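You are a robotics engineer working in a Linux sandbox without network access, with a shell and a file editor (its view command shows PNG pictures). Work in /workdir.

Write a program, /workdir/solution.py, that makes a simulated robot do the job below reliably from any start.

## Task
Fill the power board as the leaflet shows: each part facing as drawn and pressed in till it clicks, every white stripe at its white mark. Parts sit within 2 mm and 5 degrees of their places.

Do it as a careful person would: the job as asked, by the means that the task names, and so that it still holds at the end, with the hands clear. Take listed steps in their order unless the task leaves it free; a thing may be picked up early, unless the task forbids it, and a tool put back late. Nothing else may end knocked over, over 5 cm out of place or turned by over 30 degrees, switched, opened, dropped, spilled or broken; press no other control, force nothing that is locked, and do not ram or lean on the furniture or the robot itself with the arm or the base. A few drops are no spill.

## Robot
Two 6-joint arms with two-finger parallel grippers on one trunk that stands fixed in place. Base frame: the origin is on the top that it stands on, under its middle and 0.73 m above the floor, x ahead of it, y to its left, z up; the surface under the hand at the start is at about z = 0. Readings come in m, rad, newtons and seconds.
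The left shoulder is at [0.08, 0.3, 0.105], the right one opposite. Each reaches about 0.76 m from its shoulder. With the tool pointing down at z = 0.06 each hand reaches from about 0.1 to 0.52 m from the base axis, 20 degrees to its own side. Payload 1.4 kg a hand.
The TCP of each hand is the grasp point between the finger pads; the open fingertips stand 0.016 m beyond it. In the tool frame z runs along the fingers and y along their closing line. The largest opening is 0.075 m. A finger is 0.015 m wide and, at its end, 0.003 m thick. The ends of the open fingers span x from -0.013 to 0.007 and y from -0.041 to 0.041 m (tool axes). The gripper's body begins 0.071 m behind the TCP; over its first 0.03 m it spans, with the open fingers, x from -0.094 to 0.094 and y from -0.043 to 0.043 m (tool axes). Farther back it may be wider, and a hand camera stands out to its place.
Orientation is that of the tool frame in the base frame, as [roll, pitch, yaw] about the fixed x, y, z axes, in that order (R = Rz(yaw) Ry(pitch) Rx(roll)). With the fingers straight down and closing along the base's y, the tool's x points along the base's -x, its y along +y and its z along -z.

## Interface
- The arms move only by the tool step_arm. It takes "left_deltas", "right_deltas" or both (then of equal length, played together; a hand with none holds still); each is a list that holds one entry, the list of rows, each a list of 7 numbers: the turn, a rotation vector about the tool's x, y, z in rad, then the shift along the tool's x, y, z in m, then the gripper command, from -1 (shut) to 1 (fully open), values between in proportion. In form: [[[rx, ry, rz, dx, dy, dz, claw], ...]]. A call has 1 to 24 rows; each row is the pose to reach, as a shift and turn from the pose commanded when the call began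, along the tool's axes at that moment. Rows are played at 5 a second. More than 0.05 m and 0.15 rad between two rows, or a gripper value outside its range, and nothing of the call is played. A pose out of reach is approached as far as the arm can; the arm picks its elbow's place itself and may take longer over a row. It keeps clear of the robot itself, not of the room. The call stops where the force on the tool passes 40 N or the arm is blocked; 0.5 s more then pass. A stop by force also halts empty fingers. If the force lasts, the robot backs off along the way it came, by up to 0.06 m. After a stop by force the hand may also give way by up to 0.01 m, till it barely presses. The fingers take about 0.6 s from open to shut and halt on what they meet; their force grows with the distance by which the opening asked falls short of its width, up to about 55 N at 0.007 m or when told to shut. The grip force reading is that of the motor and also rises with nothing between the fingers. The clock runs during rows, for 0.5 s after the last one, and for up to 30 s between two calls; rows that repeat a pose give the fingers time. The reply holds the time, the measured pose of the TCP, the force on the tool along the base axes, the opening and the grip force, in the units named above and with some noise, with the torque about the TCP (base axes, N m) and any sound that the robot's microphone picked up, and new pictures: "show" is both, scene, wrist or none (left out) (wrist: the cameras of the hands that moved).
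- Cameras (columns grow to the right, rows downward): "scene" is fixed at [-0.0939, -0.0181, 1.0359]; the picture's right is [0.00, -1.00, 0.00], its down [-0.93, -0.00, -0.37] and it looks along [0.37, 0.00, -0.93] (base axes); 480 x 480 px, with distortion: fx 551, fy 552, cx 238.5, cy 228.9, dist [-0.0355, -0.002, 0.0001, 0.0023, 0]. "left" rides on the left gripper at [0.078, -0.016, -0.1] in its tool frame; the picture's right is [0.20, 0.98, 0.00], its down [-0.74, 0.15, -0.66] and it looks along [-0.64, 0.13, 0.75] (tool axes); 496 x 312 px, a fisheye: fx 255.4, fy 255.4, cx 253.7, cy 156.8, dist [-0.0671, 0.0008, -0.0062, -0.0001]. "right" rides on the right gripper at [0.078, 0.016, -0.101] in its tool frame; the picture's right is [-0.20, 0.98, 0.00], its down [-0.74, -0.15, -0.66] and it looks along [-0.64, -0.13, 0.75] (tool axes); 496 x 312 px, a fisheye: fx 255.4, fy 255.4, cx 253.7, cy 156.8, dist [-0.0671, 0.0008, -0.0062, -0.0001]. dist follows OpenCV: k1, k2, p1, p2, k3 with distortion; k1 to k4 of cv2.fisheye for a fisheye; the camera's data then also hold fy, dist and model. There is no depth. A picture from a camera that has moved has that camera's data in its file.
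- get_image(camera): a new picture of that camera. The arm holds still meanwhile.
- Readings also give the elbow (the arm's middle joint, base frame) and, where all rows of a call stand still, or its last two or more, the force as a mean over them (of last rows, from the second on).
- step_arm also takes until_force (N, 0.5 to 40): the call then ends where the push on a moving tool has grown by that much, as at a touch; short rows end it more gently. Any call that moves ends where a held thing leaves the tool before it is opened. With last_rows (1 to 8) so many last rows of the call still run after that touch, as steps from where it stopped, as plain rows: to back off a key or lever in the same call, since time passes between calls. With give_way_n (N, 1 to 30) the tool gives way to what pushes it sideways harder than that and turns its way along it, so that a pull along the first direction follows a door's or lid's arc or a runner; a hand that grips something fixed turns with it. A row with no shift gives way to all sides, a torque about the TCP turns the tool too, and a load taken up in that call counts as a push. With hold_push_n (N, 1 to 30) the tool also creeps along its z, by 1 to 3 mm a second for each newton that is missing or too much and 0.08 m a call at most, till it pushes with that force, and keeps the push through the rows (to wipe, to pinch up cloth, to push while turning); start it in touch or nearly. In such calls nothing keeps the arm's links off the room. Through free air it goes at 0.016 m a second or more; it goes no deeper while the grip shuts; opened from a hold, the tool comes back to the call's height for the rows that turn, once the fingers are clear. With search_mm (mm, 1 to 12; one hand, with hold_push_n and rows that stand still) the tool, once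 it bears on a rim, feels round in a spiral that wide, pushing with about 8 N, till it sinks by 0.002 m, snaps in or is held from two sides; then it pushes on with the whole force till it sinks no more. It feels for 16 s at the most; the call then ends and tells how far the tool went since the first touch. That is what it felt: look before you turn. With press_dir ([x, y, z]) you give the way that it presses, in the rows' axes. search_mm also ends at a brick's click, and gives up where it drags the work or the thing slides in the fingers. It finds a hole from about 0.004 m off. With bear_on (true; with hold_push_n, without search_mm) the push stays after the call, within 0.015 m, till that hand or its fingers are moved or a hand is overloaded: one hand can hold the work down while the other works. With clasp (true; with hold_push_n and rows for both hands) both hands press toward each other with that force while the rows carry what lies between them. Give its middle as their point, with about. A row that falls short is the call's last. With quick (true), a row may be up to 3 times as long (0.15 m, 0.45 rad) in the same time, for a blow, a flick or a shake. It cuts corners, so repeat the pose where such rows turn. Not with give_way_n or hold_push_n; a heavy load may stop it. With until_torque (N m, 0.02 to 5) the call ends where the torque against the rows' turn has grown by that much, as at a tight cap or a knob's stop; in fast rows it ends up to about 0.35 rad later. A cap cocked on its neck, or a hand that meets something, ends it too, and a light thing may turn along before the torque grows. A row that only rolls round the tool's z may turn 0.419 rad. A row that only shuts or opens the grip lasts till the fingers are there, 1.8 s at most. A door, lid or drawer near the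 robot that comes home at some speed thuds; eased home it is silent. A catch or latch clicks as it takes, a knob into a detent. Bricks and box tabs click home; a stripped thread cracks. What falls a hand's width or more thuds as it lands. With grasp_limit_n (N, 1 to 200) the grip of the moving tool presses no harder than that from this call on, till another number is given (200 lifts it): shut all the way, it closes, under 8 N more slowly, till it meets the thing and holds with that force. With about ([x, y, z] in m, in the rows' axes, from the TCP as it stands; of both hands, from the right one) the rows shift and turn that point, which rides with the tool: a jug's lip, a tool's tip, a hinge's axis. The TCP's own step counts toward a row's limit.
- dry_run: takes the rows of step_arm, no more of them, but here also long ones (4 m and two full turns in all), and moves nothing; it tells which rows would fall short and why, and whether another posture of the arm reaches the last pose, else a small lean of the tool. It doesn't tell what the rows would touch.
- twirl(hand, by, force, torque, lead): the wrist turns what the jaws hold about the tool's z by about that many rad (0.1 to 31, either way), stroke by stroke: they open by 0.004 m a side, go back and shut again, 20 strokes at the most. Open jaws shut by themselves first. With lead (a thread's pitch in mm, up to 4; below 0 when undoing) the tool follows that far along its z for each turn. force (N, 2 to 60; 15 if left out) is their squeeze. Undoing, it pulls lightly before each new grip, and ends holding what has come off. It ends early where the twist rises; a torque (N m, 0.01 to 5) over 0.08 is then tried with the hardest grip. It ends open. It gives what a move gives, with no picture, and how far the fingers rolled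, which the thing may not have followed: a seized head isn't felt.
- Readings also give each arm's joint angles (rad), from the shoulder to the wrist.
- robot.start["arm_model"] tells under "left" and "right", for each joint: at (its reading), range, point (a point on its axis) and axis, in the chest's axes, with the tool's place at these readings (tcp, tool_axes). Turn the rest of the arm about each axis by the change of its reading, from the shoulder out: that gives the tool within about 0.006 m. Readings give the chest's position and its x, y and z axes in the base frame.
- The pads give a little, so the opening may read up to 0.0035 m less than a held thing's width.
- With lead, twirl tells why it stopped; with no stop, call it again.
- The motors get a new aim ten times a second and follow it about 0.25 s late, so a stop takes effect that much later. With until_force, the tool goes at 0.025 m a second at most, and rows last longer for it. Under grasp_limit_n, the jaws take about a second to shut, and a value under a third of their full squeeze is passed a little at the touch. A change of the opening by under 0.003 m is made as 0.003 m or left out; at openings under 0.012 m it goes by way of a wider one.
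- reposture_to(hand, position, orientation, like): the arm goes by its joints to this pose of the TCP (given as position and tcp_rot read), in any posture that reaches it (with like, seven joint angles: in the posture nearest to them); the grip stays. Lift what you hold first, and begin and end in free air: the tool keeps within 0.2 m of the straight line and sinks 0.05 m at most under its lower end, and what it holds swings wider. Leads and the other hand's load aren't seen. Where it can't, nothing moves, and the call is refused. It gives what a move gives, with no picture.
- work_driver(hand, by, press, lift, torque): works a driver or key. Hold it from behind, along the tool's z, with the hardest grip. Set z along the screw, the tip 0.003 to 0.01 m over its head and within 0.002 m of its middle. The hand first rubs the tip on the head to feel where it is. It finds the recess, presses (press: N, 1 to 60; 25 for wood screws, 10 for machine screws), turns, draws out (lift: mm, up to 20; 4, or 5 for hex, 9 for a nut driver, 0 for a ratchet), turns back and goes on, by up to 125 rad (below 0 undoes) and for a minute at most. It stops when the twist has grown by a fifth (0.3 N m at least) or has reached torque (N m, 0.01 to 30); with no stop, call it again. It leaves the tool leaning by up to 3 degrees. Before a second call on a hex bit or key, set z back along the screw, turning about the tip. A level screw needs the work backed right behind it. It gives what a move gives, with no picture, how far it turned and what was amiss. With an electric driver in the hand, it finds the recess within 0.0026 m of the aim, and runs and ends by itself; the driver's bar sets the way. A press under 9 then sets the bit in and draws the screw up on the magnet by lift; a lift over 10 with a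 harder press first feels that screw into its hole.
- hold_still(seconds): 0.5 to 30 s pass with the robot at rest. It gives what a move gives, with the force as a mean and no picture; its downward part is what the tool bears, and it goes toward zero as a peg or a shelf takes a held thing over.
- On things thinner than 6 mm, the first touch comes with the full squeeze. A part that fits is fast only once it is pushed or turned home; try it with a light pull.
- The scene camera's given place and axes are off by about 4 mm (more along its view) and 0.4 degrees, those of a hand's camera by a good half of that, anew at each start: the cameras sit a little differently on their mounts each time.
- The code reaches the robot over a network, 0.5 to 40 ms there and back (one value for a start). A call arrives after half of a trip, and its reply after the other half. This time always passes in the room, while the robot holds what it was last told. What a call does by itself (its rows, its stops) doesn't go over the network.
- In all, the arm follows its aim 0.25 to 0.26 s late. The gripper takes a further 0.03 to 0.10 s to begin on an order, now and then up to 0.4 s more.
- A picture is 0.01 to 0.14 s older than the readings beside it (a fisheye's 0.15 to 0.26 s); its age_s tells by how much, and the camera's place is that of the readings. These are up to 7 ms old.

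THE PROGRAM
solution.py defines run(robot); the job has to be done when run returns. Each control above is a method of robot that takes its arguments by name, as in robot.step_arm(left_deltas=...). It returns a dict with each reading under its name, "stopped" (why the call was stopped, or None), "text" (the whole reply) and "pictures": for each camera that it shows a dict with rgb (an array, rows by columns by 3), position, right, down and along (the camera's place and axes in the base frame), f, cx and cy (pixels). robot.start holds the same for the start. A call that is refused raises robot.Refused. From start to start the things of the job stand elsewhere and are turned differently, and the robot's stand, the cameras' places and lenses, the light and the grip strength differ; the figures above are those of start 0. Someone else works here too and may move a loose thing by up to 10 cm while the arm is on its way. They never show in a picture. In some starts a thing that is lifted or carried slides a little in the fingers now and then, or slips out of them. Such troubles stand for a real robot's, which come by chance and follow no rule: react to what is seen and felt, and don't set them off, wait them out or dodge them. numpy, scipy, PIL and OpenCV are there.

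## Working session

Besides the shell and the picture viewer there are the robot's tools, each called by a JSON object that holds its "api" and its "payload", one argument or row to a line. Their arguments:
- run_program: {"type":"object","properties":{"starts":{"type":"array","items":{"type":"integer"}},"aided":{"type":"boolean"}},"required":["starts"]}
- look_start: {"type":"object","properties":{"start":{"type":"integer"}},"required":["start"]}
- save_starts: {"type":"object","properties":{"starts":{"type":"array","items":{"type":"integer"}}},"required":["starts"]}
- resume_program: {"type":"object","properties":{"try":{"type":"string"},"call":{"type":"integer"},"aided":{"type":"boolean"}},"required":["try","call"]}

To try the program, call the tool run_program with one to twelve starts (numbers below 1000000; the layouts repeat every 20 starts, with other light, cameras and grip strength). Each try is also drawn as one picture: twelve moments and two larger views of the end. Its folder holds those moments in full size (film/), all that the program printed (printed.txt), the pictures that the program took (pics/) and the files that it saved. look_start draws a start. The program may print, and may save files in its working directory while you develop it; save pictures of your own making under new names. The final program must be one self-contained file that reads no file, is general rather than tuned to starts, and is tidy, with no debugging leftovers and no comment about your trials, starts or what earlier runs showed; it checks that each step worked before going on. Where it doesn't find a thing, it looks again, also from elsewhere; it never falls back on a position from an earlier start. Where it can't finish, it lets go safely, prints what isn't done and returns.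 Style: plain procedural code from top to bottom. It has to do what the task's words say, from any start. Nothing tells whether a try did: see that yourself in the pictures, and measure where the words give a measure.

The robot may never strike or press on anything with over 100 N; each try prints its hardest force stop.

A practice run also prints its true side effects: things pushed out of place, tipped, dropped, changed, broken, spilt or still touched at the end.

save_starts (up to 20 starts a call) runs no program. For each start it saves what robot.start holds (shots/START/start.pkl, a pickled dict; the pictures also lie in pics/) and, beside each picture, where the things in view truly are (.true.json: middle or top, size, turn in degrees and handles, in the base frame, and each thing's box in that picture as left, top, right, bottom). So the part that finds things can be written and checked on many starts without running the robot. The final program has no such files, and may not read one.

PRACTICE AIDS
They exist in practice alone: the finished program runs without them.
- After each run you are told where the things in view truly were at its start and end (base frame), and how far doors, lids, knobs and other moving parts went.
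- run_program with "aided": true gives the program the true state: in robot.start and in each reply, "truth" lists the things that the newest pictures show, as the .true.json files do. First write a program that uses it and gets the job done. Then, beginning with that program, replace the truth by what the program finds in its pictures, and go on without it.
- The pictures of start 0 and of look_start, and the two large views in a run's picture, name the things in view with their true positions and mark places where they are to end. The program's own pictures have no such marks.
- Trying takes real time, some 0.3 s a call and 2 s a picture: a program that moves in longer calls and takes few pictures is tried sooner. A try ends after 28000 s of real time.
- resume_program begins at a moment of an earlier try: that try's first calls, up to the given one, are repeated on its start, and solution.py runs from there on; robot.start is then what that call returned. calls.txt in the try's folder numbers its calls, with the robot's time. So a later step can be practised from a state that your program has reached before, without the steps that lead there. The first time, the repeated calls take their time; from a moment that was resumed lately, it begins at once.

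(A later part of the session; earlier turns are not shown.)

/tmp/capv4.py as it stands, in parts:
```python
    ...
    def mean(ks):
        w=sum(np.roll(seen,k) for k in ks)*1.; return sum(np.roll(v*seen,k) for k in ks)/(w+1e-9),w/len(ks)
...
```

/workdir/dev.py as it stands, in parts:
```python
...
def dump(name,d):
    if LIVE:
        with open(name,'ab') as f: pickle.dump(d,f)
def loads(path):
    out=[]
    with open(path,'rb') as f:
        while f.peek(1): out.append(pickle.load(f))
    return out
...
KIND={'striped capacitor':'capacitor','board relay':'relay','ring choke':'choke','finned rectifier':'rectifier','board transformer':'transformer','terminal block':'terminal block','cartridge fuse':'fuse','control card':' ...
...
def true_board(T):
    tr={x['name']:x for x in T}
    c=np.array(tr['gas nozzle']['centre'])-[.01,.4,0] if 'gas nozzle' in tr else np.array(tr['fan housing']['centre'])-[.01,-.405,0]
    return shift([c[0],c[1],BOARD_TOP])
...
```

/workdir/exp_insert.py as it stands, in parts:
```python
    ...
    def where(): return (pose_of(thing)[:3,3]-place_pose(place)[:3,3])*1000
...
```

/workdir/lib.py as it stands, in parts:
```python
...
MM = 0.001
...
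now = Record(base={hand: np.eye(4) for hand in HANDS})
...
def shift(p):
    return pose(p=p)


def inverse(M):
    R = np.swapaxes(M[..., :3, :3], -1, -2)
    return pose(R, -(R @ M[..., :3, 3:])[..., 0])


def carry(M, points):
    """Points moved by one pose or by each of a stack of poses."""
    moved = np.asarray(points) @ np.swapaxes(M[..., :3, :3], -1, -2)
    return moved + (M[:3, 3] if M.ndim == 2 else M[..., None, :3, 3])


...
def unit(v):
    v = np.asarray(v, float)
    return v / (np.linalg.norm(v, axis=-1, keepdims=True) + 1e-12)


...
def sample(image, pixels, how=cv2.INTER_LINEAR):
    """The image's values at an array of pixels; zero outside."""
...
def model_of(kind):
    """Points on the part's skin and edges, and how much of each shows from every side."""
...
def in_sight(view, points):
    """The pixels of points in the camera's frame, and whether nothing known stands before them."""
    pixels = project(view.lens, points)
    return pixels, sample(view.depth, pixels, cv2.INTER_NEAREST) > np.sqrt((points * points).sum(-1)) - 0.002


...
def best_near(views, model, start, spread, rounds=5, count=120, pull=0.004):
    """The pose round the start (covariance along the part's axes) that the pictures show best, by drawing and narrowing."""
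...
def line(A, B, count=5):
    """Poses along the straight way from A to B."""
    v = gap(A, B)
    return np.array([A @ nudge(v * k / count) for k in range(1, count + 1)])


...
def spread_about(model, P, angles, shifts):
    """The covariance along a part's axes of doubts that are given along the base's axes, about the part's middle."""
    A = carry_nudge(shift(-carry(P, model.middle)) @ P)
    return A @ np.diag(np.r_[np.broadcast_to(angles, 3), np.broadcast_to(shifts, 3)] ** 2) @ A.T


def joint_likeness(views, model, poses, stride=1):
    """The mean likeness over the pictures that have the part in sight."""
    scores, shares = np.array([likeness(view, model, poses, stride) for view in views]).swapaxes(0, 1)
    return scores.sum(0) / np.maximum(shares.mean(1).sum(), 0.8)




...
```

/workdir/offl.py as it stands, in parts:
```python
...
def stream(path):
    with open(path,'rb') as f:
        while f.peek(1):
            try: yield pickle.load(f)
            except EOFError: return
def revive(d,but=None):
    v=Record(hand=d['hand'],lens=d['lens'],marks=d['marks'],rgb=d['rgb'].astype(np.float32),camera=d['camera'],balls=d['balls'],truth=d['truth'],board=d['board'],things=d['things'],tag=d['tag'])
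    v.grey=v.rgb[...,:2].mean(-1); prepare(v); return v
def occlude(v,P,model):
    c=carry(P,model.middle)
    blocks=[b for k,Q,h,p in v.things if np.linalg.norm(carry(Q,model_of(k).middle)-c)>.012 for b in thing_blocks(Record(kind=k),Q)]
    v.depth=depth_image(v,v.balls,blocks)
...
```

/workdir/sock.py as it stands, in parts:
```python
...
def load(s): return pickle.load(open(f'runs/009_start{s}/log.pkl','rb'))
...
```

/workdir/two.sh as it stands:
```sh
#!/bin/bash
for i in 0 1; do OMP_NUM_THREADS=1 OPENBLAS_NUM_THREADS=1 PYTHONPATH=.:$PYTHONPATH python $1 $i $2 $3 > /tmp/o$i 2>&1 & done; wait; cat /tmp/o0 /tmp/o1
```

View /workdir/v/a.png

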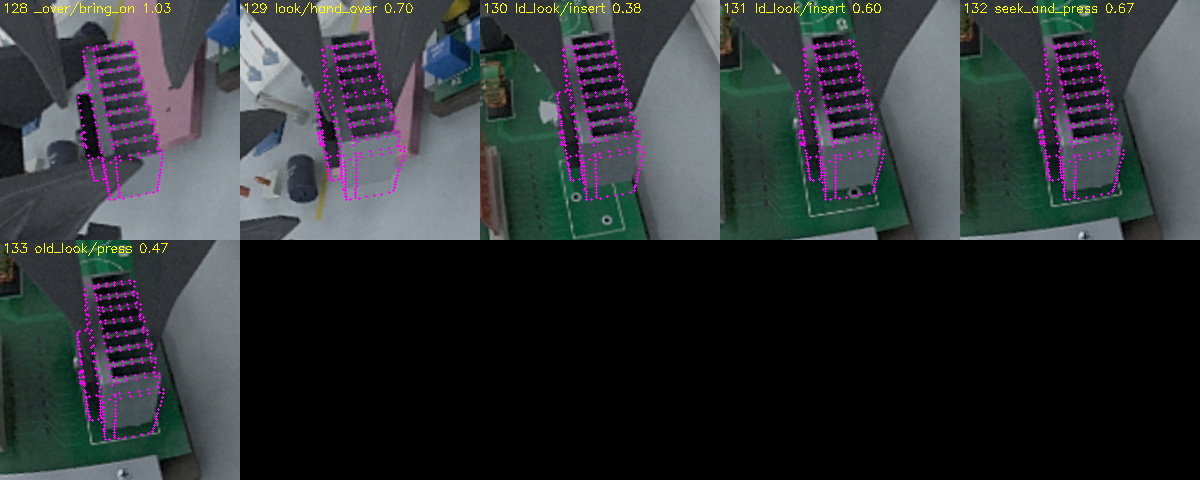

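```bash
cd /workdir; cat > /tmp/fin.py <<'EOF'
from offl import *
import sys,glob
out=[]; now.chance=np.random.default_rng(0)
for d in sorted(glob.glob('runs/039_start*')+glob.glob('runs/035_start*')+glob.glob('runs/032_start*'))[int(sys.argv[1])::2]:
    F=[(i,f) for i,f in enumerate(loads(d+'/fits.pkl')) if 'spread' in f and f['kind']=='rectifier']
    if '161' in d: F=F[:14]+F[14::4]
    keep={f[k] for i,f in F for k in('n','n2')}; V={}; T={}
    for n,vd in enumerate(stream(d+'/views.pkl')):
        if n<40: T.update({t['name']:t for t in vd['truth']})
        if n in keep: V[n]=vd
    if not F: continue
    B=true_board(list(T.values())); m=model_of('rectifier')
    for i,f in F:
        views=[revive(V[n]) for n in dict.fromkeys((f['n'],f['n2']))]
        for v in views: occlude(v,f['start'],m)
        ts=[t for t in views[0].truth if KIND.get(t['name'])=='rectifier']
        if not ts: continue
        tc=carry(views[0].board@inverse(B),np.array(ts[0]['centre']))
        t0=time.process_time()
        C=[best_near(views,m,f['P']@shift(k*.00605*Y),spread_about(m,f['P'],.02,.002 if k else .001),4,60) for k in (0,-1,1)]
        s=joint_likeness(views,m,np.array(C)); 
        e=[(inverse(P)@np.r_[tc,1])[:3]-m.middle for P in [f['P']]+C]
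        out.append((d[5:],i,f['tag'],len(views),f['score'],s,np.array(e),time.process_time()-t0))
pickle.dump(out,open(f'/tmp/fin{sys.argv[1]}.pkl','wb'))
EOF
time ./two.sh /tmp/fin.py
cat > /tmp/fin_show.py <<'EOF'
import pickle,numpy as np
R=[r for i in (0,1) for r in pickle.load(open(f'/tmp/fin{i}.pkl','rb'))]
print(len(R),'cpu',np.mean([r[-1] for r in R]))
for d,i,tag,nv,s0,s,e,_ in R:
    k=1+s[1:].argmax(); n=np.linalg.norm(e,axis=1)*1000
    if s[k]>s[0]-.03 or n[0]>3.5: print(d[3:],i,tag[-12:],nv,f'{s0:.2f}',s.round(2),'err',n.round(1),'WIN' if s[k]>s[0]+.05 else '')
EOF
python /tmp/fin_show.py
```

```text
362 cpu 0.05911431346685078
_start120 100 _things/pick 1 0.90 [0.93 0.84 0.93] err [2.3 1.8 8.2 2. ] 
_start120 101 _things/pick 1 0.93 [0.95 0.76 0.8 ] err [4.5 4.3 7.7 7.9] 
_start120 102 _things/pick 1 1.00 [1.02 0.88 0.88] err [5.4 5.6 8.1 9.9] 
_start120 103 _things/pick 1 0.83 [0.98 0.87 0.88] err [5.1 4.8 7.2 8.2] 
_start120 104 ld_look/pick 1 0.85 [0.84 0.85 0.82] err [5.1 5.6 7.1 8.8] 
_start120 105 ok/hand_over 1 1.01 [1.04 0.96 0.99] err [3.8 4.  7.5 7.7] 
_start120 106 ver/bring_on 1 0.49 [0.56 0.55 0.55] err [5.  5.  5.  5.5] 
_start120 107 ver/bring_on 1 0.49 [0.5  0.34 0.34] err [4.4 4.3 6.1 6.8] 
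_start120 109 ok/hand_over 1 0.95 [0.95 0.93 0.92] err [1.7 2.  3.5 4.2] 
_start120 112 ok/hand_over 1 0.94 [0.94 0.94 0.61] err [1.7 1.8 2.1 6.2] 
_start120 113 _look/insert 1 0.85 [0.88 0.87 0.64] err [1.2 0.7 1.2 4.8] 
_start120 114 _look/insert 2 0.62 [0.63 0.63 0.36] err [1.2 1.4 1.  5.7] 
_start120 115 ek_and_press 2 0.48 [0.49 0.42 0.49] err [0.6 0.6 6.5 0.7] 
_start120 116 d_look/press 2 0.52 [0.52 0.51 0.44] err [0.2 0.2 0.5 3.6] 
_start125 98 ld_look/pick 1 0.93 [0.91 0.87 0.93] err [1.9 2.2 6.1 7.1] 
_start125 99 ok/hand_over 1 0.44 [0.47 0.36 0.54] err [0.4 0.6 6.3 6.2] WIN
_start125 101 ver/bring_on 1 0.87 [0.85 0.68 0.86] err [2.8 3.3 7.8 1.4] 
_start125 102 ok/hand_over 1 0.45 [0.85 0.86 0.74] err [1.7 1.1 6.1 6.5] 
_start134 97 ld_look/pick 1 1.06 [1.06 1.07 0.91] err [1.5 1.4 6.8 5.3] 
_start134 99 ver/bring_on 1 0.72 [0.85 0.74 0.83] err [4.2 4.9 2.3 5.3] 
_start134 100 ver/bring_on 1 0.85 [0.87 0.85 0.86] err [1.8 1.4 1.9 1.9] 
_start134 101 ok/hand_over 1 0.81 [0.88 0.85 0.88] err [0.4 0.5 0.2 1. ] 
_start134 102 ok/hand_over 1 0.72 [0.7  0.68 0.48] err [1.4 1.8 1.2 3. ] 
_start134 103 ver/bring_on 1 0.90 [0.91 0.91 0.89] err [1.5 1.5 1.3 2.5] 
_start134 105 ok/hand_over 1 1.00 [1.04 1.02 0.87] err [1.  1.  1.5 1.3] 
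_start137 95 _things/pick 1 0.95 [0.92 0.92 0.85] err [1.6 1.8 6.9 5.7] 
_start137 96 ld_look/pick 1 0.93 [0.94 0.95 0.81] err [1.7 2.1 7.4 5. ] 
_start137 97 ok/hand_over 1 1.00 [1.01 1.   0.94] err [0.7 0.8 5.7 6.1] 
_start137 99 ver/bring_on 1 0.79 [0.81 0.64 0.79] err [1.3 1.4 3.3 1.5] 
_start137 100 ok/hand_over 1 0.85 [0.9  0.77 0.88] err [1.6 1.6 0.5 0.8] 
_start137 101 ok/hand_over 1 0.79 [0.82 0.8  0.78] err [0.7 1.1 0.9 0.9] 
_start137 102 ver/bring_on 1 0.89 [0.9  0.89 0.75] err [1.  1.2 2.7 2.8] 
_start137 104 ok/hand_over 1 0.95 [0.94 0.72 0.94] err [1.  1.2 5.3 1.8] 
_start144 89 ld_look/pick 1 0.99 [0.99 0.97 0.86] err [0.8 0.7 5.5 6.7] 
_start147 32 _things/pick 1 0.75 [0.73 0.74 0.72] err [0.8 0.7 3.8 6.2] 
_start147 34 _things/pick 1 0.74 [0.73 0.72 0.75] err [1.2 1.8 4.2 7.2] 
_start147 120 _things/pick 1 1.06 [1.08 1.04 1.07] err [1.2 1.2 5.5 6.8] 
_start147 125 ld_look/pick 1 1.00 [1.01 0.86 0.92] err [5.3 5.2 6.7 9.1] 
_start147 130 ok/hand_over 1 0.73 [0.8  0.8  0.66] err [0.7 1.2 1.6 0.8] 
_start147 135 _look/insert 2 0.79 [0.81 0.73 0.79] err [0.9 0.6 2.6 1.2] 
_start149 97 _things/pick 1 1.04 [1.08 1.06 1.04] err [1.3 1.6 5.7 5.5] 
_start149 101 ver/bring_on 1 0.85 [0.86 0.58 0.83] err [0.5 0.5 5.  2.9] 
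_start149 102 ver/bring_on 1 0.89 [0.9  0.62 0.87] err [0.6 0.7 3.1 1.8] 
_start149 104 _look/insert 1 0.87 [0.88 0.62 0.78] err [20.4 20.7 21.9 21.1] 
_start149 105 _look/insert 1 0.81 [0.8  0.71 0.78] err [0.4 0.3 1.1 1.6] 
_start149 106 ek_and_press 1 0.67 [0.67 0.46 0.64] err [0.9 1.4 4.5 3.2] 
_start149 107 d_look/press 1 0.73 [0.72 0.68 0.7 ] err [1.1 1.5 0.7 1.7] 
_start152 139 _things/pick 1 0.91 [0.91 0.91 0.85] err [1.2 1.  6.7 5.2] 
_start152 140 _things/pick 1 0.95 [0.95 0.94 0.8 ] err [1.1 1.2 6.2 5.6] 
_start152 141 ld_look/pick 1 0.98 [0.99 0.97 0.85] err [1.5 1.5 5.5 6.6] 
_start152 142 ok/hand_over 1 0.97 [0.96 1.1  0.81] err [1.9 2.2 7.  6.8] WIN
_start152 143 ver/bring_on 1 0.72 [0.73 0.55 0.73] err [1.4 1.4 7.  0.6] 
_start152 146 ok/hand_over 1 0.97 [0.97 0.95 0.94] err [1.  1.  0.8 3.4] 
_start152 153 d_look/press 2 0.57 [0.59 0.56 0.58] err [0.7 0.3 0.4 0.1] 
_start160 122 _things/pick 1 0.99 [0.99 0.97 0.74] err [0.9 0.9 1.4 5.6] 
_start160 124 ld_look/pick 1 0.95 [0.99 0.85 0.98] err [1.2 0.9 6.5 5.8] 
_start160 126 ver/bring_on 1 0.91 [0.91 0.6  0.91] err [1.4 1.1 4.4 2.8] 
_start160 127 ver/bring_on 1 0.82 [0.83 0.57 0.84] err [1.4 1.5 4.2 3.4] 
_start160 129 _look/insert 1 0.90 [0.91 0.89 0.87] err [2.  2.4 3.3 4.3] 
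_start160 130 _look/insert 2 0.72 [0.71 0.69 0.55] err [0.7 0.9 1.3 4.4] 
_start163 127 _things/pick 1 0.19 [0.21 0.21 0.25] err [420.  420.2 419.1 427.2] 
_start163 129 _things/pick 1 0.09 [0.07 0.04 0.13] err [419.9 419.5 413.7 425.6] WIN
_start163 140 _things/pick 1 0.00 [0.51 0.52 0.53] err [423.4 422.3 422.2 423.2] 
_start163 142 things/shove 1 0.21 [0.59 0.58 0.6 ] err [413.2 413.4 414.7 414.3] 
_start163 143 things/shove 1 0.49 [0.54 0.47 0.54] err [410.8 410.6 410.6 410.8] 
_start163 146 _things/pick 1 0.98 [1.03 0.9  1.03] err [1.  1.6 6.  5.9] 
_start163 149 ok/hand_over 1 0.99 [1.02 1.02 0.92] err [0.8 0.3 5.7 6.3] 
_start163 150 ver/bring_on 1 0.78 [0.79 0.76 0.78] err [1.1 0.8 4.6 1.8] 
_start163 152 ok/hand_over 1 0.74 [0.73 0.74 0.72] err [1.  1.3 1.2 0.6] 
_start163 155 ek_and_press 1 0.45 [0.48 0.46 0.44] err [0.8 1.5 0.7 5.3] 
_start166 90 _things/pick 1 0.79 [0.82 0.81 0.75] err [ 6.8  8.  10.6  9. ] 
_start166 94 ver/bring_on 1 0.78 [0.79 0.45 0.77] err [1.2 0.8 5.2 1.1] 
_start166 95 ver/bring_on 1 0.87 [0.85 0.55 0.86] err [0.7 0.8 5.7 0.5] 
_start166 96 ok/hand_over 1 0.85 [0.86 0.85 0.85] err [1.3 1.7 1.4 1.1] 
_start166 98 _look/insert 2 0.55 [0.56 0.56 0.38] err [1.4 0.9 1.  5.2] 
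_start169 73 _things/pick 1 0.91 [0.93 1.07 0.83] err [1.4 1.7 5.9 5.4] WIN
_start169 99 _things/pick 1 1.09 [1.11 1.1  1.07] err [1.1 1.5 5.8 5.2] 
_start169 100 _things/pick 1 1.08 [1.08 1.06 0.93] err [0.9 0.9 6.1 6. ] 
_start169 102 ok/hand_over 1 0.72 [0.75 0.74 0.66] err [0.7 1.5 6.5 6. ] 
_start169 106 _look/insert 1 0.97 [0.97 0.74 0.94] err [0.9 0.9 2.7 2. ] 
_start169 110 ek_and_press 2 0.74 [0.71 0.51 0.71] err [0.8 1.1 4.3 0.3] 
_start169 112 ek_and_press 2 0.73 [0.69 0.41 0.7 ] err [1.2 1.6 5.8 1.2] 
_start169 113 d_look/press 1 0.64 [0.64 0.4  0.64] err [0.9 1.3 6.4 1. ] 
_start124 121 _things/pick 1 1.08 [1.06 1.02 1.05] err [4.6 4.9 9.8 3.4] 
_start124 122 _things/pick 1 0.98 [1.05 1.   0.91] err [ 6.1  5.8 11.7  6.6] 
_start124 127 ok/hand_over 1 0.68 [0.66 0.65 0.65] err [0.6 1.2 1.3 0.8] 
_start124 129 _look/insert 2 0.65 [0.67 0.65 0.51] err [1.7 1.6 2.  5.9] 
_start129 115 _things/pick 1 0.76 [0.97 0.93 0.83] err [ 6.7  6.3 12.7  1.6] 
_start129 117 _things/pick 1 0.97 [0.97 0.9  1.03] err [ 7.4  7.3 13.6  1.4] WIN
_start129 144 _things/pick 1 1.04 [1.09 1.09 0.98] err [1.1 1.2 6.1 5.7] 
_start129 145 _things/pick 1 1.03 [1.04 1.03 0.74] err [1.2 1.2 6.  5.9] 
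_start129 149 ver/bring_on 1 1.06 [1.08 1.04 1.07] err [1.  0.6 0.7 0.9] 
_start129 150 ok/hand_over 1 0.99 [1.   1.   0.99] err [1.4 1.2 1.4 0.8] 
_start129 151 _look/insert 1 0.93 [0.94 0.93 0.79] err [4.3 4.6 4.4 4.9] 
_start129 156 d_look/press 1 0.57 [0.57 0.38 0.57] err [0.4 0.7 3.5 3. ] 
_start135 9 _things/pick 1 0.16 [0.19 0.22 0.19] err [3.4 4.2 5.  7.7] 
_start135 12 _things/pick 1 1.03 [1.04 0.93 0.72] err [7.7 7.8 7.3 6. ] 
_start135 114 _things/pick 1 0.90 [0.98 0.94 0.89] err [ 4.3  3.7 10.2  2.6] 
_start135 115 _things/pick 1 0.97 [0.99 0.93 0.94] err [ 5.5  5.4 11.5  2.3] 
_start135 116 ld_look/pick 1 1.01 [1.08 0.97 0.7 ] err [4.3 4.1 9.7 2.4] 
_start135 117 ok/hand_over 1 0.75 [0.77 0.72 0.87] err [1.6 1.9 7.6 5.4] WIN
_start135 119 ver/bring_on 1 0.94 [0.95 0.95 0.88] err [1.1 1.2 2.4 2.3] 
_start135 120 ok/hand_over 1 0.89 [0.9  0.89 0.85] err [1.1 0.9 0.4 1.7] 
_start135 122 _look/insert 2 0.58 [0.58 0.57 0.47] err [1.4 1.3 1.9 6.4] 
_start135 124 d_look/press 2 0.49 [0.52 0.5  0.49] err [1.5 1.  3.  1.7] 
_start138 116 _things/pick 1 1.16 [1.19 1.16 0.96] err [1.  0.8 6.5 5.6] 
_start138 119 ok/hand_over 1 0.92 [0.92 0.95 0.78] err [0.7 0.6 5.9 6.2] 
_start146 96 _things/pick 1 0.89 [0.94 0.82 0.89] err [5.4 5.5 7.7 9.8] 
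_start146 98 _things/pick 1 0.81 [0.88 0.83 0.89] err [5.2 5.1 7.3 6.4] 
_start146 110 _things/pick 1 0.84 [0.86 0.78 0.79] err [ 6.9  6.9 11.1  6.9] 
_start146 111 _things/pick 1 0.98 [1.02 0.95 0.9 ] err [ 6.2  5.7 11.3  6.7] 
_start146 118 _look/insert 2 0.67 [0.68 0.6  0.69] err [1.2 1.5 6.8 1. ] 
_start146 120 d_look/press 2 0.52 [0.57 0.49 0.55] err [3.1 2.7 6.3 2.8] 
_start148 110 _things/pick 1 1.11 [1.09 1.14 1.05] err [2.1 2.2 5.5 6.2] 
_start148 111 _things/pick 1 1.06 [1.07 1.   1.07] err [4.3 4.3 6.6 7.3] 
_start148 118 _look/insert 2 0.69 [0.7  0.69 0.61] err [1.  1.  1.8 5.8] 
_start150 125 _things/pick 1 0.81 [0.83 0.95 0.76] err [2.3 2.3 5.7 6.4] WIN
_start150 128 ok/hand_over 1 0.80 [0.82 0.8  0.84] err [5.9 5.6 8.8 7.8] 
_start150 131 ok/hand_over 1 0.75 [0.76 0.76 0.45] err [1.1 1.5 1.6 3.4] 
_start150 134 ek_and_press 2 0.48 [0.51 0.48 0.32] err [1.5 1.4 1.8 3.3] 
_start150 135 d_look/press 2 0.50 [0.52 0.49 0.33] err [1.1 1.  1.4 5.8] 
_start156 165 _things/pick 1 0.95 [1.   0.91 0.9 ] err [ 7.   7.4 10.5  6. ] 
_start156 168 _things/pick 1 0.85 [0.9  0.86 0.88] err [1.7 2.2 5.  6.2] 
_start156 169 ld_look/pick 1 0.82 [0.82 0.8  0.81] err [1.5 1.2 5.6 6.9] 
_start156 176 ver/bring_on 1 0.77 [0.79 0.77 0.69] err [1.6 1.7 2.2 1.8] 
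_start156 181 d_look/press 2 0.54 [0.53 0.51 0.37] err [1.  1.4 0.4 6.1] 
_start161 120 _things/pick 1 0.88 [0.89 0.98 0.77] err [1.5 1.2 7.2 5.4] WIN
_start161 121 ld_look/pick 1 0.92 [0.97 0.95 0.86] err [1.3 1.1 6.4 5.1] 
_start161 129 ok/hand_over 1 0.70 [0.74 0.62 0.82] err [ 5.9  6.1 11.2  3.2] WIN
_start161 130 _look/insert 1 0.38 [0.77 0.52 0.81] err [5.4 4.9 9.7 2. ] 
_start161 131 _look/insert 2 0.60 [0.6  0.52 0.64] err [3.3 3.1 8.2 3.7] 
_start161 132 ek_and_press 2 0.67 [0.66 0.54 0.65] err [4.  4.  9.3 0.7] 
_start161 136 ek_and_press 2 0.69 [0.69 0.57 0.72] err [4.1 3.9 8.8 1.6] 
_start161 140 ek_and_press 2 0.69 [0.68 0.5  0.62] err [4.6 4.7 9.6 2.7] 
_start161 144 ek_and_press 2 0.68 [0.66 0.53 0.63] err [4.  4.1 9.1 3.5] 
_start161 148 _look/insert 1 0.77 [0.77 0.61 0.74] err [ 6.2  6.1 12.1  1.9] 
_start161 152 ek_and_press 2 0.41 [0.42 0.32 0.55] err [6.4 6.2 9.7 0.7] WIN
_start161 156 ek_and_press 2 0.41 [0.42 0.42 0.35] err [5.9 6.2 6.2 2.5] 
_start161 160 ek_and_press 2 0.42 [0.44 0.38 0.58] err [5.2 5.  8.  0.9] WIN
_start161 164 ek_and_press 2 0.45 [0.46 0.29 0.62] err [ 6.1  5.5 10.1  1.4] WIN
_start161 195 ld_look/pick 1 0.90 [0.9  0.8  0.89] err [4.2 4.  7.9 7. ] 
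_start161 203 d_look/press 2 0.34 [0.54 0.29 0.42] err [4.  3.7 9.7 1.9] 
_start161 211 d_look/press 2 0.32 [0.57 0.28 0.43] err [3.7 3.3 9.4 0.7] 
_start161 215 _look/insert 1 0.58 [0.59 0.42 0.62] err [ 7.2  6.4 11.9  1.6] 
_start161 219 d_look/press 1 0.62 [0.63 0.37 0.71] err [ 4.7  4.5 10.4  3. ] WIN
_start161 223 d_look/press 1 0.53 [0.55 0.49 0.75] err [3.7 3.7 5.2 4.6] WIN
_start161 227 d_look/press 1 0.56 [0.56 0.27 0.7 ] err [4.4 4.1 9.5 3.2] WIN
_start161 231 d_look/press 1 0.55 [0.56 0.3  0.66] err [4.3 4.  9.7 2.9] WIN
_start165 102 ld_look/pick 1 0.98 [0.99 0.63 1.03] err [2.6 2.5 4.6 7.3] 
_start165 103 ok/hand_over 1 0.57 [0.56 0.44 0.55] err [1.  1.4 5.4 6.7] 
_start165 107 _look/insert 1 0.59 [0.59 0.77 0.53] err [1.8 1.4 5.  5.1] WIN
_start165 108 _look/insert 2 0.53 [0.61 0.59 0.68] err [0.9 1.5 4.7 1.1] WIN
_start165 109 ek_and_press 2 0.49 [0.48 0.46 0.44] err [0.9 1.  6.9 4. ] 
_start165 110 d_look/press 2 0.47 [0.47 0.51 0.46] err [1.8 1.6 3.4 3.9] 
_start167 2 _things/pick 1 1.01 [1.05 1.06 0.98] err [ 5.9  6.3  1.3 12.1] 
_start167 33 _things/pick 1 0.91 [0.93 0.8  0.92] err [1.  0.9 4.4 8.4] 
_start167 35 _things/pick 1 1.01 [1.03 1.02 1.04] err [1.8 1.9 2.9 7.5] 
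_start167 90 ld_look/pick 1 1.00 [1.06 0.86 0.98] err [5.2 4.9 7.7 8.1] 
_start167 96 ver/bring_on 1 0.87 [0.9  0.69 0.87] err [1.4 1.4 5.7 3.2] 
_start167 104 d_look/press 2 0.67 [0.63 0.52 0.62] err [0.8 0.6 5.9 1.3] 
_start174 116 _things/pick 1 0.90 [0.91 0.89 0.79] err [1.4 2.1 6.5 6.7] 
_start174 118 ld_look/pick 1 1.01 [0.99 1.02 0.83] err [1.6 1.3 6.5 5.3] 
_start174 119 ok/hand_over 1 0.86 [0.83 0.83 0.8 ] err [1.1 0.9 6.1 5.6] 
_start174 120 ver/bring_on 1 0.73 [0.74 0.69 0.74] err [1.1 1.4 1.2 1.8] 
_start174 125 ver/bring_on 1 0.80 [0.81 0.62 0.8 ] err [0.8 0.9 5.5 1.5] 
_start174 128 _look/insert 2 0.79 [0.78 0.77 0.66] err [0.5 0.3 0.4 4.5] 
real	0m23.206s
user	0m41.254s
sys	0m1.851s
```

```bash
cd /workdir; sed -n 44,48p src/05_shapes.py; sed -n 1,30p src/05_shapes.py | grep -n "metal\|groove\|def box" ; sed -n 112,167p src/15_sight.py | sed -n 1,14p; grep -A22 "def fit_edges" src/15_sight.py
```

```text
                     box("metal", (-10.8, -0.8), (-16, 16), (18.8, 39))],
    "rectifier": [box("metal", (-6, -2), (-25, 25), (0, 40)), box("black", (-11, -6), (-15, 15), (0, 24)), rod("metal", 0, (0, 12), 2.8, (-12.4, -11), 8),
                  *pins((6, 18), (6, -18), (-9, 0)),
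                  *[box("metal", (-2, 14), (y - 0.8, y + 0.8), (0, 40)) for y in np.linspace(-24.2, 24.2, 9)]],
    "capacitor": [rod("navy", 2, (0, 0), (17.4, 17.4, 16.4), (0, 49, 50), 24), rod("white", 2, (0, 0), 17.55, (0.5, 48.8), 4, (156.5, 203.5)),
9:          "cream": (0.03, -0.045, 0.12, 0.02, 0.025, 0.25), "metal": (-0.015, 0.03, -0.3, 0.03, 0.04, 0.42), "groove": (-0.02, 0.04, -0.85, 0.03, 0.035, 0.3),
13:def box(paint, xs, ys, zs):
25:    return [rod("metal", 2, place, 0.65, (-5, 0), 4) for place in places]
    M, (angle, radius) = inverse(view.camera) @ P, grid(np.arange(72) * np.pi / 36, np.arange(12, 15.1, 0.5) * MM)
    pixels, seen = in_sight(view, carry(M, 0.0502 * Z - radius[:, None] * turns(2, angle)[:, :, 0]))
    grey, seen = sample(view.tone, pixels)[:, 2].reshape(72, -1), seen.reshape(72, -1)[:, :4].all(1) * 1.0
    bridged = grey[:, 2:].min(1) - 0.7 * grey[:, :3].mean(1)
    shares, sums = ([np.mean([np.roll(values, k) for k in steps], 0) for steps in (range(-3, 4), range(6, 10), range(-9, -5))] for values in (seen, seen * bridged))
    tab, before, after = np.divide(sums, np.add(shares, 1e-9))
    beside = np.where(shares[1] * shares[2] > 0, np.maximum(before, after), before + after)
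    weight = shares[0] * np.minimum(shares[1] + shares[2], 1) * seen.mean() * (unit(inverse(M)[:3, 3] - 0.05 * Z)[2] > 0.25)
    return (np.clip((tab - beside - 0.15) / 0.035, -3.5, 7) * weight)[::2]


def nudges(v):
    return pose(Rotation.from_rotvec(v[:, :3]).as_matrix(), v[:, 3:])

def fit_edges(views, model, expected, spread, fitted):
    """Sharpens a fitted pose by the part's edges in the pictures, with a pull toward the expected pose."""
    trust = np.linalg.inv(spread)
    for reach in (3, 3, 2, 2, 1.5):
        miss, J, clear = map(np.concatenate, zip(*[edge_misses(view, model, inverse(view.camera) @ fitted, reach) for view in views]))
        step = np.zeros(6)
        for _ in range(3):
            weight = clear / (1 + ((miss - J @ step) / (0.45 * reach)) ** 2) ** 2 / 0.8 ** 2
            step = np.linalg.solve(J.T * weight @ J + trust, J.T * weight @ miss + trust @ gap(fitted, expected))
        fitted = fitted @ nudge(step)
    return fitted
```

```bash
cd /workdir; cat > /tmp/fin2.py <<'EOF'
from offl import *
import sys,glob
def profiles(view,P):
    M=inverse(view.camera)@P; eye=inverse(M)[:3,3]; out=[]
    ys=np.arange(-130,131)*0.0003025
    for normal,spots in ((Z,np.linspace((1,0,40),(11,0,40),9)),(-Z,np.linspace((1,0,0),(11,0,0),9)),(X,np.linspace((14,0,5),(14,0,35),9))):
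        facing=unit(eye-spots[4]*MM)@normal
        if facing>0.15:
            pixels,seen=in_sight(view,carry(M,spots*MM+ys[:,None,None]*Y))
            px=np.linalg.norm(pixels[140,4]-pixels[120,4])
            out.append((facing,px,sample(view.tone,pixels)[...,2],seen))
    return out
if __name__=='__main__':
  out=[]; now.chance=np.random.default_rng(0)
  for d in sorted(glob.glob('runs/039_start*')+glob.glob('runs/035_start*')+glob.glob('runs/032_start*'))[int(sys.argv[1])::2]:
    F=[(i,f) for i,f in enumerate(loads(d+'/fits.pkl')) if 'spread' in f and f['kind']=='rectifier']
    if '161' in d: F=F[:14]+F[14::3]
    keep={f[k] for i,f in F for k in('n','n2')}; V={}; T={}
    for n,vd in enumerate(stream(d+'/views.pkl')):
        if n<40: T.update({t['name']:t for t in vd['truth']})
        if n in keep: V[n]=vd
    if not F: continue
    B=true_board(list(T.values())); m=model_of('rectifier')
    for i,f in F:
        raw=[V[n] for n in dict.fromkeys((f['n'],f['n2']))]; views=[revive(r) for r in raw]
        for v in views: occlude(v,f['start'],m)
        ts=[t for t in views[0].truth if KIND.get(t['name'])=='rectifier']
        if not ts: continue
        tc=carry(views[0].board@inverse(B),np.array(ts[0]['centre']))
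        e=(inverse(f['P'])@np.r_[tc,1])[:3]-m.middle
        if np.linalg.norm(e)<.015: out.append(dict(run=d[5:],i=i,f=f,e=e,tc=tc,raw=raw,prof=[profiles(v,f['P']) for v in views],eyes=[inverse(inverse(v.camera)@f['P'])[:3,3] for v in views]))
  pickle.dump(out,open(f'/tmp/fin{sys.argv[1]}.pkl','wb'))
EOF
./two.sh /tmp/fin2.py
cat > /tmp/fin_plot.py <<'EOF'
import pickle,numpy as np,cv2
R=[r for i in (0,1) for r in pickle.load(open(f'/tmp/fin{i}.pkl','rb'))]
S=[r for r in R if 'insert' in r['f']['tag'] or 'hold_look/hand_over' in r['f']['tag']]
S=[r for r in S if '161' in r['run']][:6]+[r for r in S if '161' not in r['run']][::4][:24]
rows=[]
for r in S:
    for pv in r['prof']:
        for facing,px,t,seen in pv:
            im=np.repeat(np.clip(np.exp(t.T)*170,0,255).astype(np.uint8)[...,None],3,2); im[~seen.T]=im[~seen.T]*[1,.4,.4]
            im=cv2.resize(im,(522,30)); im=np.vstack([np.zeros((14,522,3),np.uint8),im])
            for y in range(50,211,20): cv2.line(im,(2*y,10),(2*y,16),(0,255,255))
            cv2.putText(im,f"{r['run'][-3:]}#{r['i']} f{facing:.2f} px{px:.1f} e{(r['e']*1000).round().astype(int)}",(2,10),0,.38,(0,255,0)); rows.append(im)
rows=rows[:66]; rows+=[rows[0]*0]*(-len(rows)%3); n=len(rows)//3
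cv2.imwrite('v/a.png',np.hstack([np.vstack(rows[k*n:(k+1)*n]) for k in range(3)]))
EOF
python /tmp/fin_plot.py
```

```text
(no output)
```

View /workdir/v/a.png

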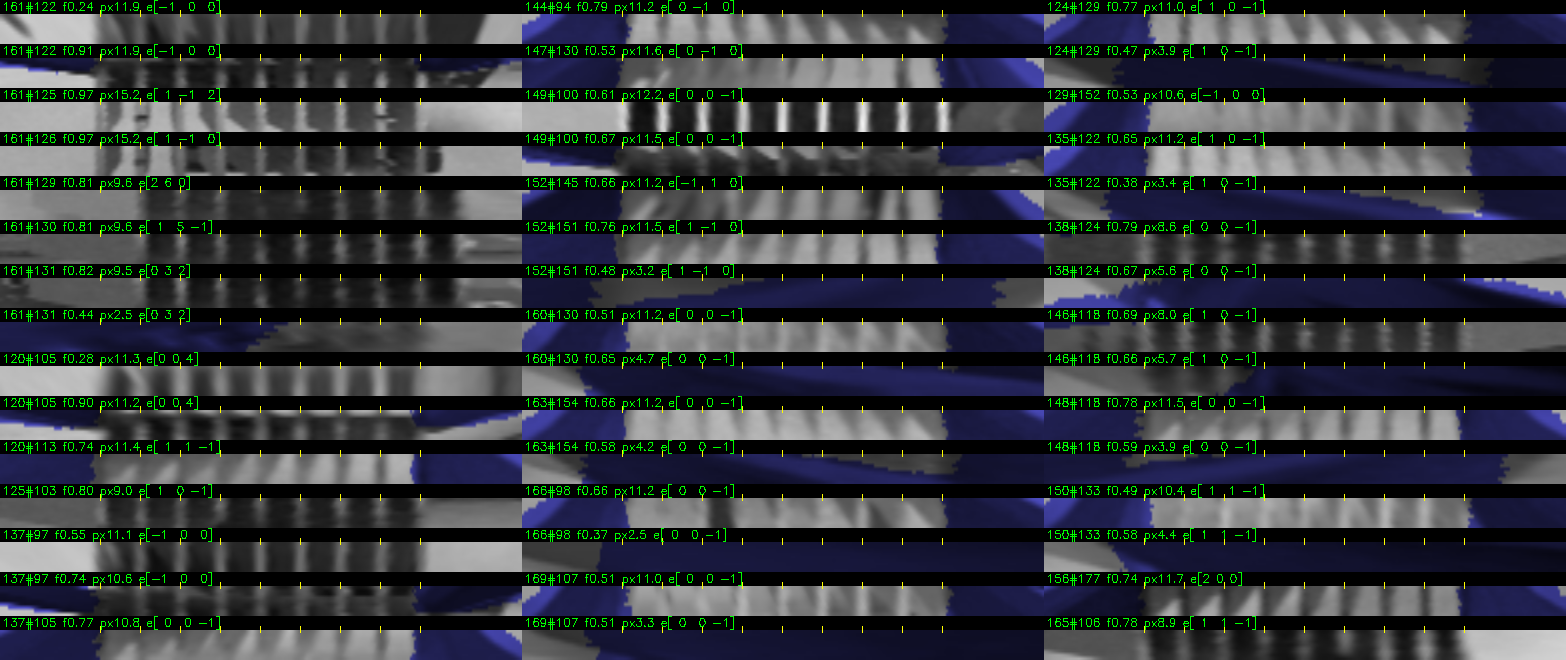

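```bash
cd /workdir; cat > /tmp/fin3.py <<'EOF'
import pickle,numpy as np
from scipy import ndimage
R=[r for i in (0,1) for r in pickle.load(open(f'/tmp/fin{i}.pkl','rb'))]
def comb(t,seen):
    ok=seen.mean(1)>.6; p=(t*seen).sum(1)/np.maximum(seen.sum(1),1)
    dark=ndimage.uniform_filter1d(p,7); c=np.minimum(p[:-20],p[20:])-dark[10:-10]
    ok=ndimage.minimum_filter1d(ok,21)[10:-10]
    # c[k] belongs to y=(k-120)*0.3025 ; grooves at -70..70 step 20
    g=np.where(ok,np.clip(c/.2,-.3,1),.5)
    return np.array([g[120+d-70:120+d+71:20].sum() for d in range(-30,31)]),ok.mean()
n=0
for r in R:
    best=None
    for facing,px,t,seen in r['prof'][0]:
        if px<6 or facing<.4: continue
        s,ok=comb(t,seen)
        if best is None or s.max()>best[0].max(): best=s,ok,facing,px
    if best is None: continue
    s,ok,facing,px=best; d=(s.argmax()-30)*.3025; margin=s.max()-s[20:41].max(); k=s.argmax()
    second=max(s[max(k-26,0):max(k-13,0)].max(initial=0),s[k+14:k+27].max(initial=0)); n+=1
    e=(r['e']*1000).round().astype(int)
    if ok>.9 and (margin>0 or abs(e[1])>3 or 'look' in r['f']['tag']): print(r['run'][-3:],r['i'],r['f']['tag'][-14:],f'f{facing:.1f} top{s.max():.1f} d{d:.1f} lead{s.max()-second:.2f} m{margin:.2f}',e,'<<<' if (margin>.3 and s.max()>6) else '')
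print(n)
EOF
python /tmp/fin3.py
```

```text
120 110 _over/bring_on f0.9 top7.1 d3.6 lead0.23 m0.23 [ 2 -1  1] 
125 98 hold_look/pick f0.8 top8.0 d-6.7 lead0.00 m0.00 [-2  0  1] 
125 99 look/hand_over f0.8 top8.0 d-6.7 lead0.00 m0.00 [0 0 0] 
125 102 look/hand_over f0.8 top8.0 d-0.9 lead0.03 m0.00 [ 1  1 -1] 
125 103 ld_look/insert f0.8 top8.0 d-0.9 lead0.92 m0.00 [ 1  0 -1] 
125 104 ld_look/insert f0.8 top8.0 d-0.9 lead0.22 m0.00 [ 1 -1 -1] 
125 105 seek_and_press f0.8 top8.0 d-0.9 lead0.81 m0.00 [ 1  0 -1] 
125 106 old_look/press f0.8 top8.0 d-0.9 lead0.97 m0.00 [ 1 -1 -1] 
134 97 hold_look/pick f0.6 top8.0 d-0.6 lead1.30 m0.00 [-1  1  1] 
134 98 look/hand_over f0.6 top8.0 d-0.3 lead0.13 m0.00 [ 0 -2  1] 
137 96 hold_look/pick f0.5 top8.0 d-0.6 lead1.22 m0.00 [-1  1  0] 
137 97 look/hand_over f0.5 top8.0 d-0.6 lead1.30 m0.00 [-1  0  0] 
137 102 _over/bring_on f0.9 top4.9 d3.6 lead0.49 m0.48 [ 0 -1  1] 
144 89 hold_look/pick f0.6 top8.0 d-0.9 lead1.10 m0.00 [ 0 -1  0] 
144 90 look/hand_over f0.6 top8.0 d-0.9 lead0.95 m0.00 [0 0 0] 
147 125 hold_look/pick f0.6 top8.0 d-0.6 lead0.63 m0.00 [-3 -1 -4] 
147 126 look/hand_over f0.6 top8.0 d-0.9 lead0.27 m0.00 [ 0 -1  0] 
147 131 _over/bring_on f0.8 top7.3 d3.6 lead0.05 m0.05 [ 1 -1  1] 
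149 99 hold_look/pick f0.6 top8.0 d-0.3 lead1.30 m0.00 [0 1 1] 
149 100 look/hand_over f0.6 top8.0 d-1.2 lead0.00 m0.00 [ 0  0 -1] 
152 141 hold_look/pick f0.8 top7.7 d0.0 lead1.30 m0.00 [-1  0  1] 
152 142 look/hand_over f0.8 top8.0 d-0.3 lead1.30 m0.00 [0 0 2] 
152 143 _over/bring_on f0.8 top2.4 d-7.9 lead0.00 m0.00 [0 1 1] 
160 124 hold_look/pick f0.5 top8.0 d-0.3 lead0.76 m0.00 [-1  0  0] 
160 125 look/hand_over f0.5 top8.0 d-0.6 lead1.30 m0.00 [ 0  0 -1] 
163 148 hold_look/pick f0.4 top8.0 d-0.3 lead1.30 m0.00 [ 0 -1  0] 
163 149 look/hand_over f0.4 top8.0 d-0.6 lead1.00 m0.00 [ 0  0 -1] 
166 93 look/hand_over f0.6 top8.0 d-0.9 lead0.97 m0.00 [-1 -1  1] 
169 101 hold_look/pick f0.6 top8.0 d0.0 lead1.30 m0.00 [0 2 2] 
169 102 look/hand_over f0.6 top8.0 d-0.9 lead0.98 m0.00 [0 0 0] 
124 123 hold_look/pick f0.4 top8.0 d-0.6 lead1.27 m0.00 [0 0 1] 
124 124 look/hand_over f0.4 top8.0 d-0.3 lead0.46 m0.00 [1 0 1] 
124 125 _over/bring_on f0.9 top4.0 d-4.8 lead0.38 m0.38 [0 1 0] 
129 115 ck_things/pick f0.9 top8.0 d5.1 lead0.69 m0.69 [0 7 1] <<<
129 117 ck_things/pick f0.8 top8.0 d5.1 lead0.70 m0.70 [0 7 2] <<<
129 146 hold_look/pick f0.6 top8.0 d-0.3 lead1.30 m0.00 [-1  1  2] 
129 147 look/hand_over f0.6 top8.0 d-0.9 lead1.00 m0.00 [0 0 0] 
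135 12 ck_things/pick f0.8 top8.0 d-0.6 lead1.30 m0.00 [-2  5 -6] 
135 114 ck_things/pick f0.9 top8.0 d1.2 lead0.72 m0.00 [0 4 0] 
135 115 ck_things/pick f0.9 top8.0 d1.5 lead0.57 m0.00 [1 5 1] 
138 118 hold_look/pick f0.6 top8.0 d-0.6 lead1.30 m0.00 [0 1 2] 
138 119 look/hand_over f0.6 top8.0 d-0.9 lead1.00 m0.00 [ 0  0 -1] 
138 122 look/hand_over f0.8 top8.0 d-0.9 lead1.03 m0.00 [-1 -1 -2] 
138 123 ld_look/insert f0.8 top8.0 d-0.9 lead1.02 m0.00 [ 1 -1 -1] 
138 124 ld_look/insert f0.8 top8.0 d-0.9 lead0.85 m0.00 [ 0  0 -1] 
138 125 seek_and_press f0.8 top8.0 d-0.9 lead1.07 m0.00 [ 1  0 -2] 
138 126 old_look/press f0.8 top8.0 d-0.9 lead0.86 m0.00 [0 0 0] 
146 113 look/hand_over f0.7 top8.0 d-0.9 lead1.25 m0.00 [ 0 -1  0] 
146 116 look/hand_over f0.7 top8.0 d-0.6 lead1.04 m0.00 [ 0 -1  0] 
146 117 ld_look/insert f0.7 top8.0 d-0.9 lead0.88 m0.00 [1 0 0] 
146 118 ld_look/insert f0.7 top8.0 d-6.0 lead0.00 m0.00 [ 1  0 -1] 
146 119 seek_and_press f0.7 top8.0 d-0.9 lead0.16 m0.00 [ 1  0 -1] 
146 120 old_look/press f0.7 top8.0 d-0.9 lead0.90 m0.00 [2 2 2] 
150 127 hold_look/pick f0.8 top8.0 d-0.3 lead0.83 m0.00 [-1  0  1] 
150 128 look/hand_over f0.8 top8.0 d-7.0 lead0.00 m0.00 [-1  1  6] 
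150 129 _over/bring_on f0.6 top4.0 d-3.3 lead0.00 m0.00 [-1 -1  0] 
156 175 _over/bring_on f0.9 top7.7 d3.6 lead0.48 m0.48 [1 1 0] <<<
161 123 _over/bring_on f0.9 top4.2 d-3.9 lead1.02 m1.02 [0 0 1] 
161 124 _over/bring_on f1.0 top5.6 d6.7 lead0.80 m0.80 [0 0 1] 
161 125 look/hand_over f1.0 top5.9 d6.7 lead0.48 m0.48 [ 1 -1  2] 
161 126 look/hand_over f1.0 top6.7 d5.4 lead0.17 m0.17 [ 1 -1  0] 
161 129 look/hand_over f0.8 top8.0 d5.4 lead1.30 m1.30 [2 6 0] <<<
161 130 ld_look/insert f0.8 top8.0 d5.1 lead0.99 m0.99 [ 1  5 -1] <<<
161 131 ld_look/insert f0.8 top8.0 d5.1 lead0.95 m0.95 [0 3 2] <<<
161 132 seek_and_press f0.8 top8.0 d5.1 lead0.95 m0.95 [0 4 2] <<<
161 135 old_look/press f0.8 top8.0 d5.1 lead0.97 m0.97 [0 3 2] <<<
161 138 seek_and_press f0.8 top8.0 d5.1 lead1.01 m1.01 [0 4 2] <<<
161 141 old_look/press f0.8 top8.0 d5.1 lead0.98 m0.98 [0 4 2] <<<
161 144 seek_and_press f0.8 top8.0 d5.1 lead1.04 m1.04 [0 3 2] <<<
161 147 old_look/press f0.8 top8.0 d5.1 lead0.99 m0.99 [0 2 2] <<<
161 150 seek_and_press f0.8 top8.0 d5.1 lead0.95 m0.95 [0 5 0] <<<
161 153 old_look/press f0.8 top8.0 d4.8 lead1.03 m1.03 [0 6 0] <<<
161 156 seek_and_press f0.8 top8.0 d5.1 lead0.99 m0.99 [ 0  6 -1] <<<
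161 159 old_look/press f0.8 top8.0 d5.1 lead0.98 m0.98 [0 5 1] <<<
161 162 seek_and_press f0.8 top8.0 d5.1 lead1.02 m1.02 [-1  6 -1] <<<
161 165 old_look/press f0.8 top8.0 d5.1 lead0.93 m0.93 [0 5 0] <<<
161 195 hold_look/pick f0.8 top8.0 d5.1 lead1.00 m1.00 [-1  1  4] <<<
161 198 seek_and_press f0.8 top8.0 d4.8 lead0.91 m0.91 [0 4 1] <<<
161 201 old_look/press f0.8 top8.0 d5.1 lead0.92 m0.92 [0 3 2] <<<
161 204 seek_and_press f0.8 top8.0 d5.1 lead0.97 m0.97 [0 4 1] <<<
161 207 old_look/press f0.8 top8.0 d5.1 lead0.95 m0.95 [0 3 2] <<<
161 210 seek_and_press f0.8 top8.0 d4.8 lead0.99 m0.99 [0 4 1] <<<
161 213 old_look/press f0.8 top8.0 d4.8 lead0.94 m0.94 [-1  4  2] <<<
161 216 seek_and_press f0.8 top8.0 d5.1 lead1.06 m1.06 [1 5 0] <<<
161 219 old_look/press f0.8 top8.0 d4.8 lead0.96 m0.96 [0 4 2] <<<
161 222 seek_and_press f0.8 top8.0 d5.1 lead0.99 m0.99 [1 4 1] <<<
161 225 old_look/press f0.8 top8.0 d5.1 lead0.96 m0.96 [1 3 2] <<<
161 228 seek_and_press f0.8 top8.0 d5.1 lead1.07 m1.07 [0 4 2] <<<
161 231 old_look/press f0.8 top8.0 d5.1 lead0.98 m0.98 [0 4 0] <<<
165 102 hold_look/pick f0.8 top8.0 d-6.0 lead0.00 m0.00 [-1 -1  2] 
165 103 look/hand_over f0.8 top8.0 d-5.7 lead0.00 m0.00 [ 1 -1 -1] 
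165 106 look/hand_over f0.8 top8.0 d-0.9 lead0.96 m0.00 [ 1  1 -1] 
165 107 ld_look/insert f0.8 top8.0 d-0.9 lead0.93 m0.00 [-1  0 -2] 
165 108 ld_look/insert f0.8 top8.0 d-1.2 lead0.94 m0.00 [ 0  0 -1] 
165 109 seek_and_press f0.8 top8.0 d-1.2 lead0.87 m0.00 [ 0  0 -1] 
165 110 old_look/press f0.8 top8.0 d-1.2 lead0.92 m0.00 [ 1 -1 -1] 
167 90 hold_look/pick f0.6 top8.0 d-0.6 lead0.86 m0.00 [-2  0 -5] 
167 91 look/hand_over f0.6 top8.0 d-0.9 lead0.88 m0.00 [1 0 0] 
167 94 look/hand_over f0.9 top6.1 d-5.7 lead0.00 m0.00 [0 1 0] 
167 95 look/hand_over f0.9 top8.0 d-0.9 lead0.40 m0.00 [2 0 0] 
174 118 hold_look/pick f0.7 top8.0 d-0.6 lead1.30 m0.00 [-1  0  1] 
174 119 look/hand_over f0.7 top8.0 d-1.2 lead0.00 m0.00 [ 0  0 -1] 
174 120 _over/bring_on f0.4 top7.6 d6.0 lead0.04 m0.04 [-1  0 -1] 
350
```

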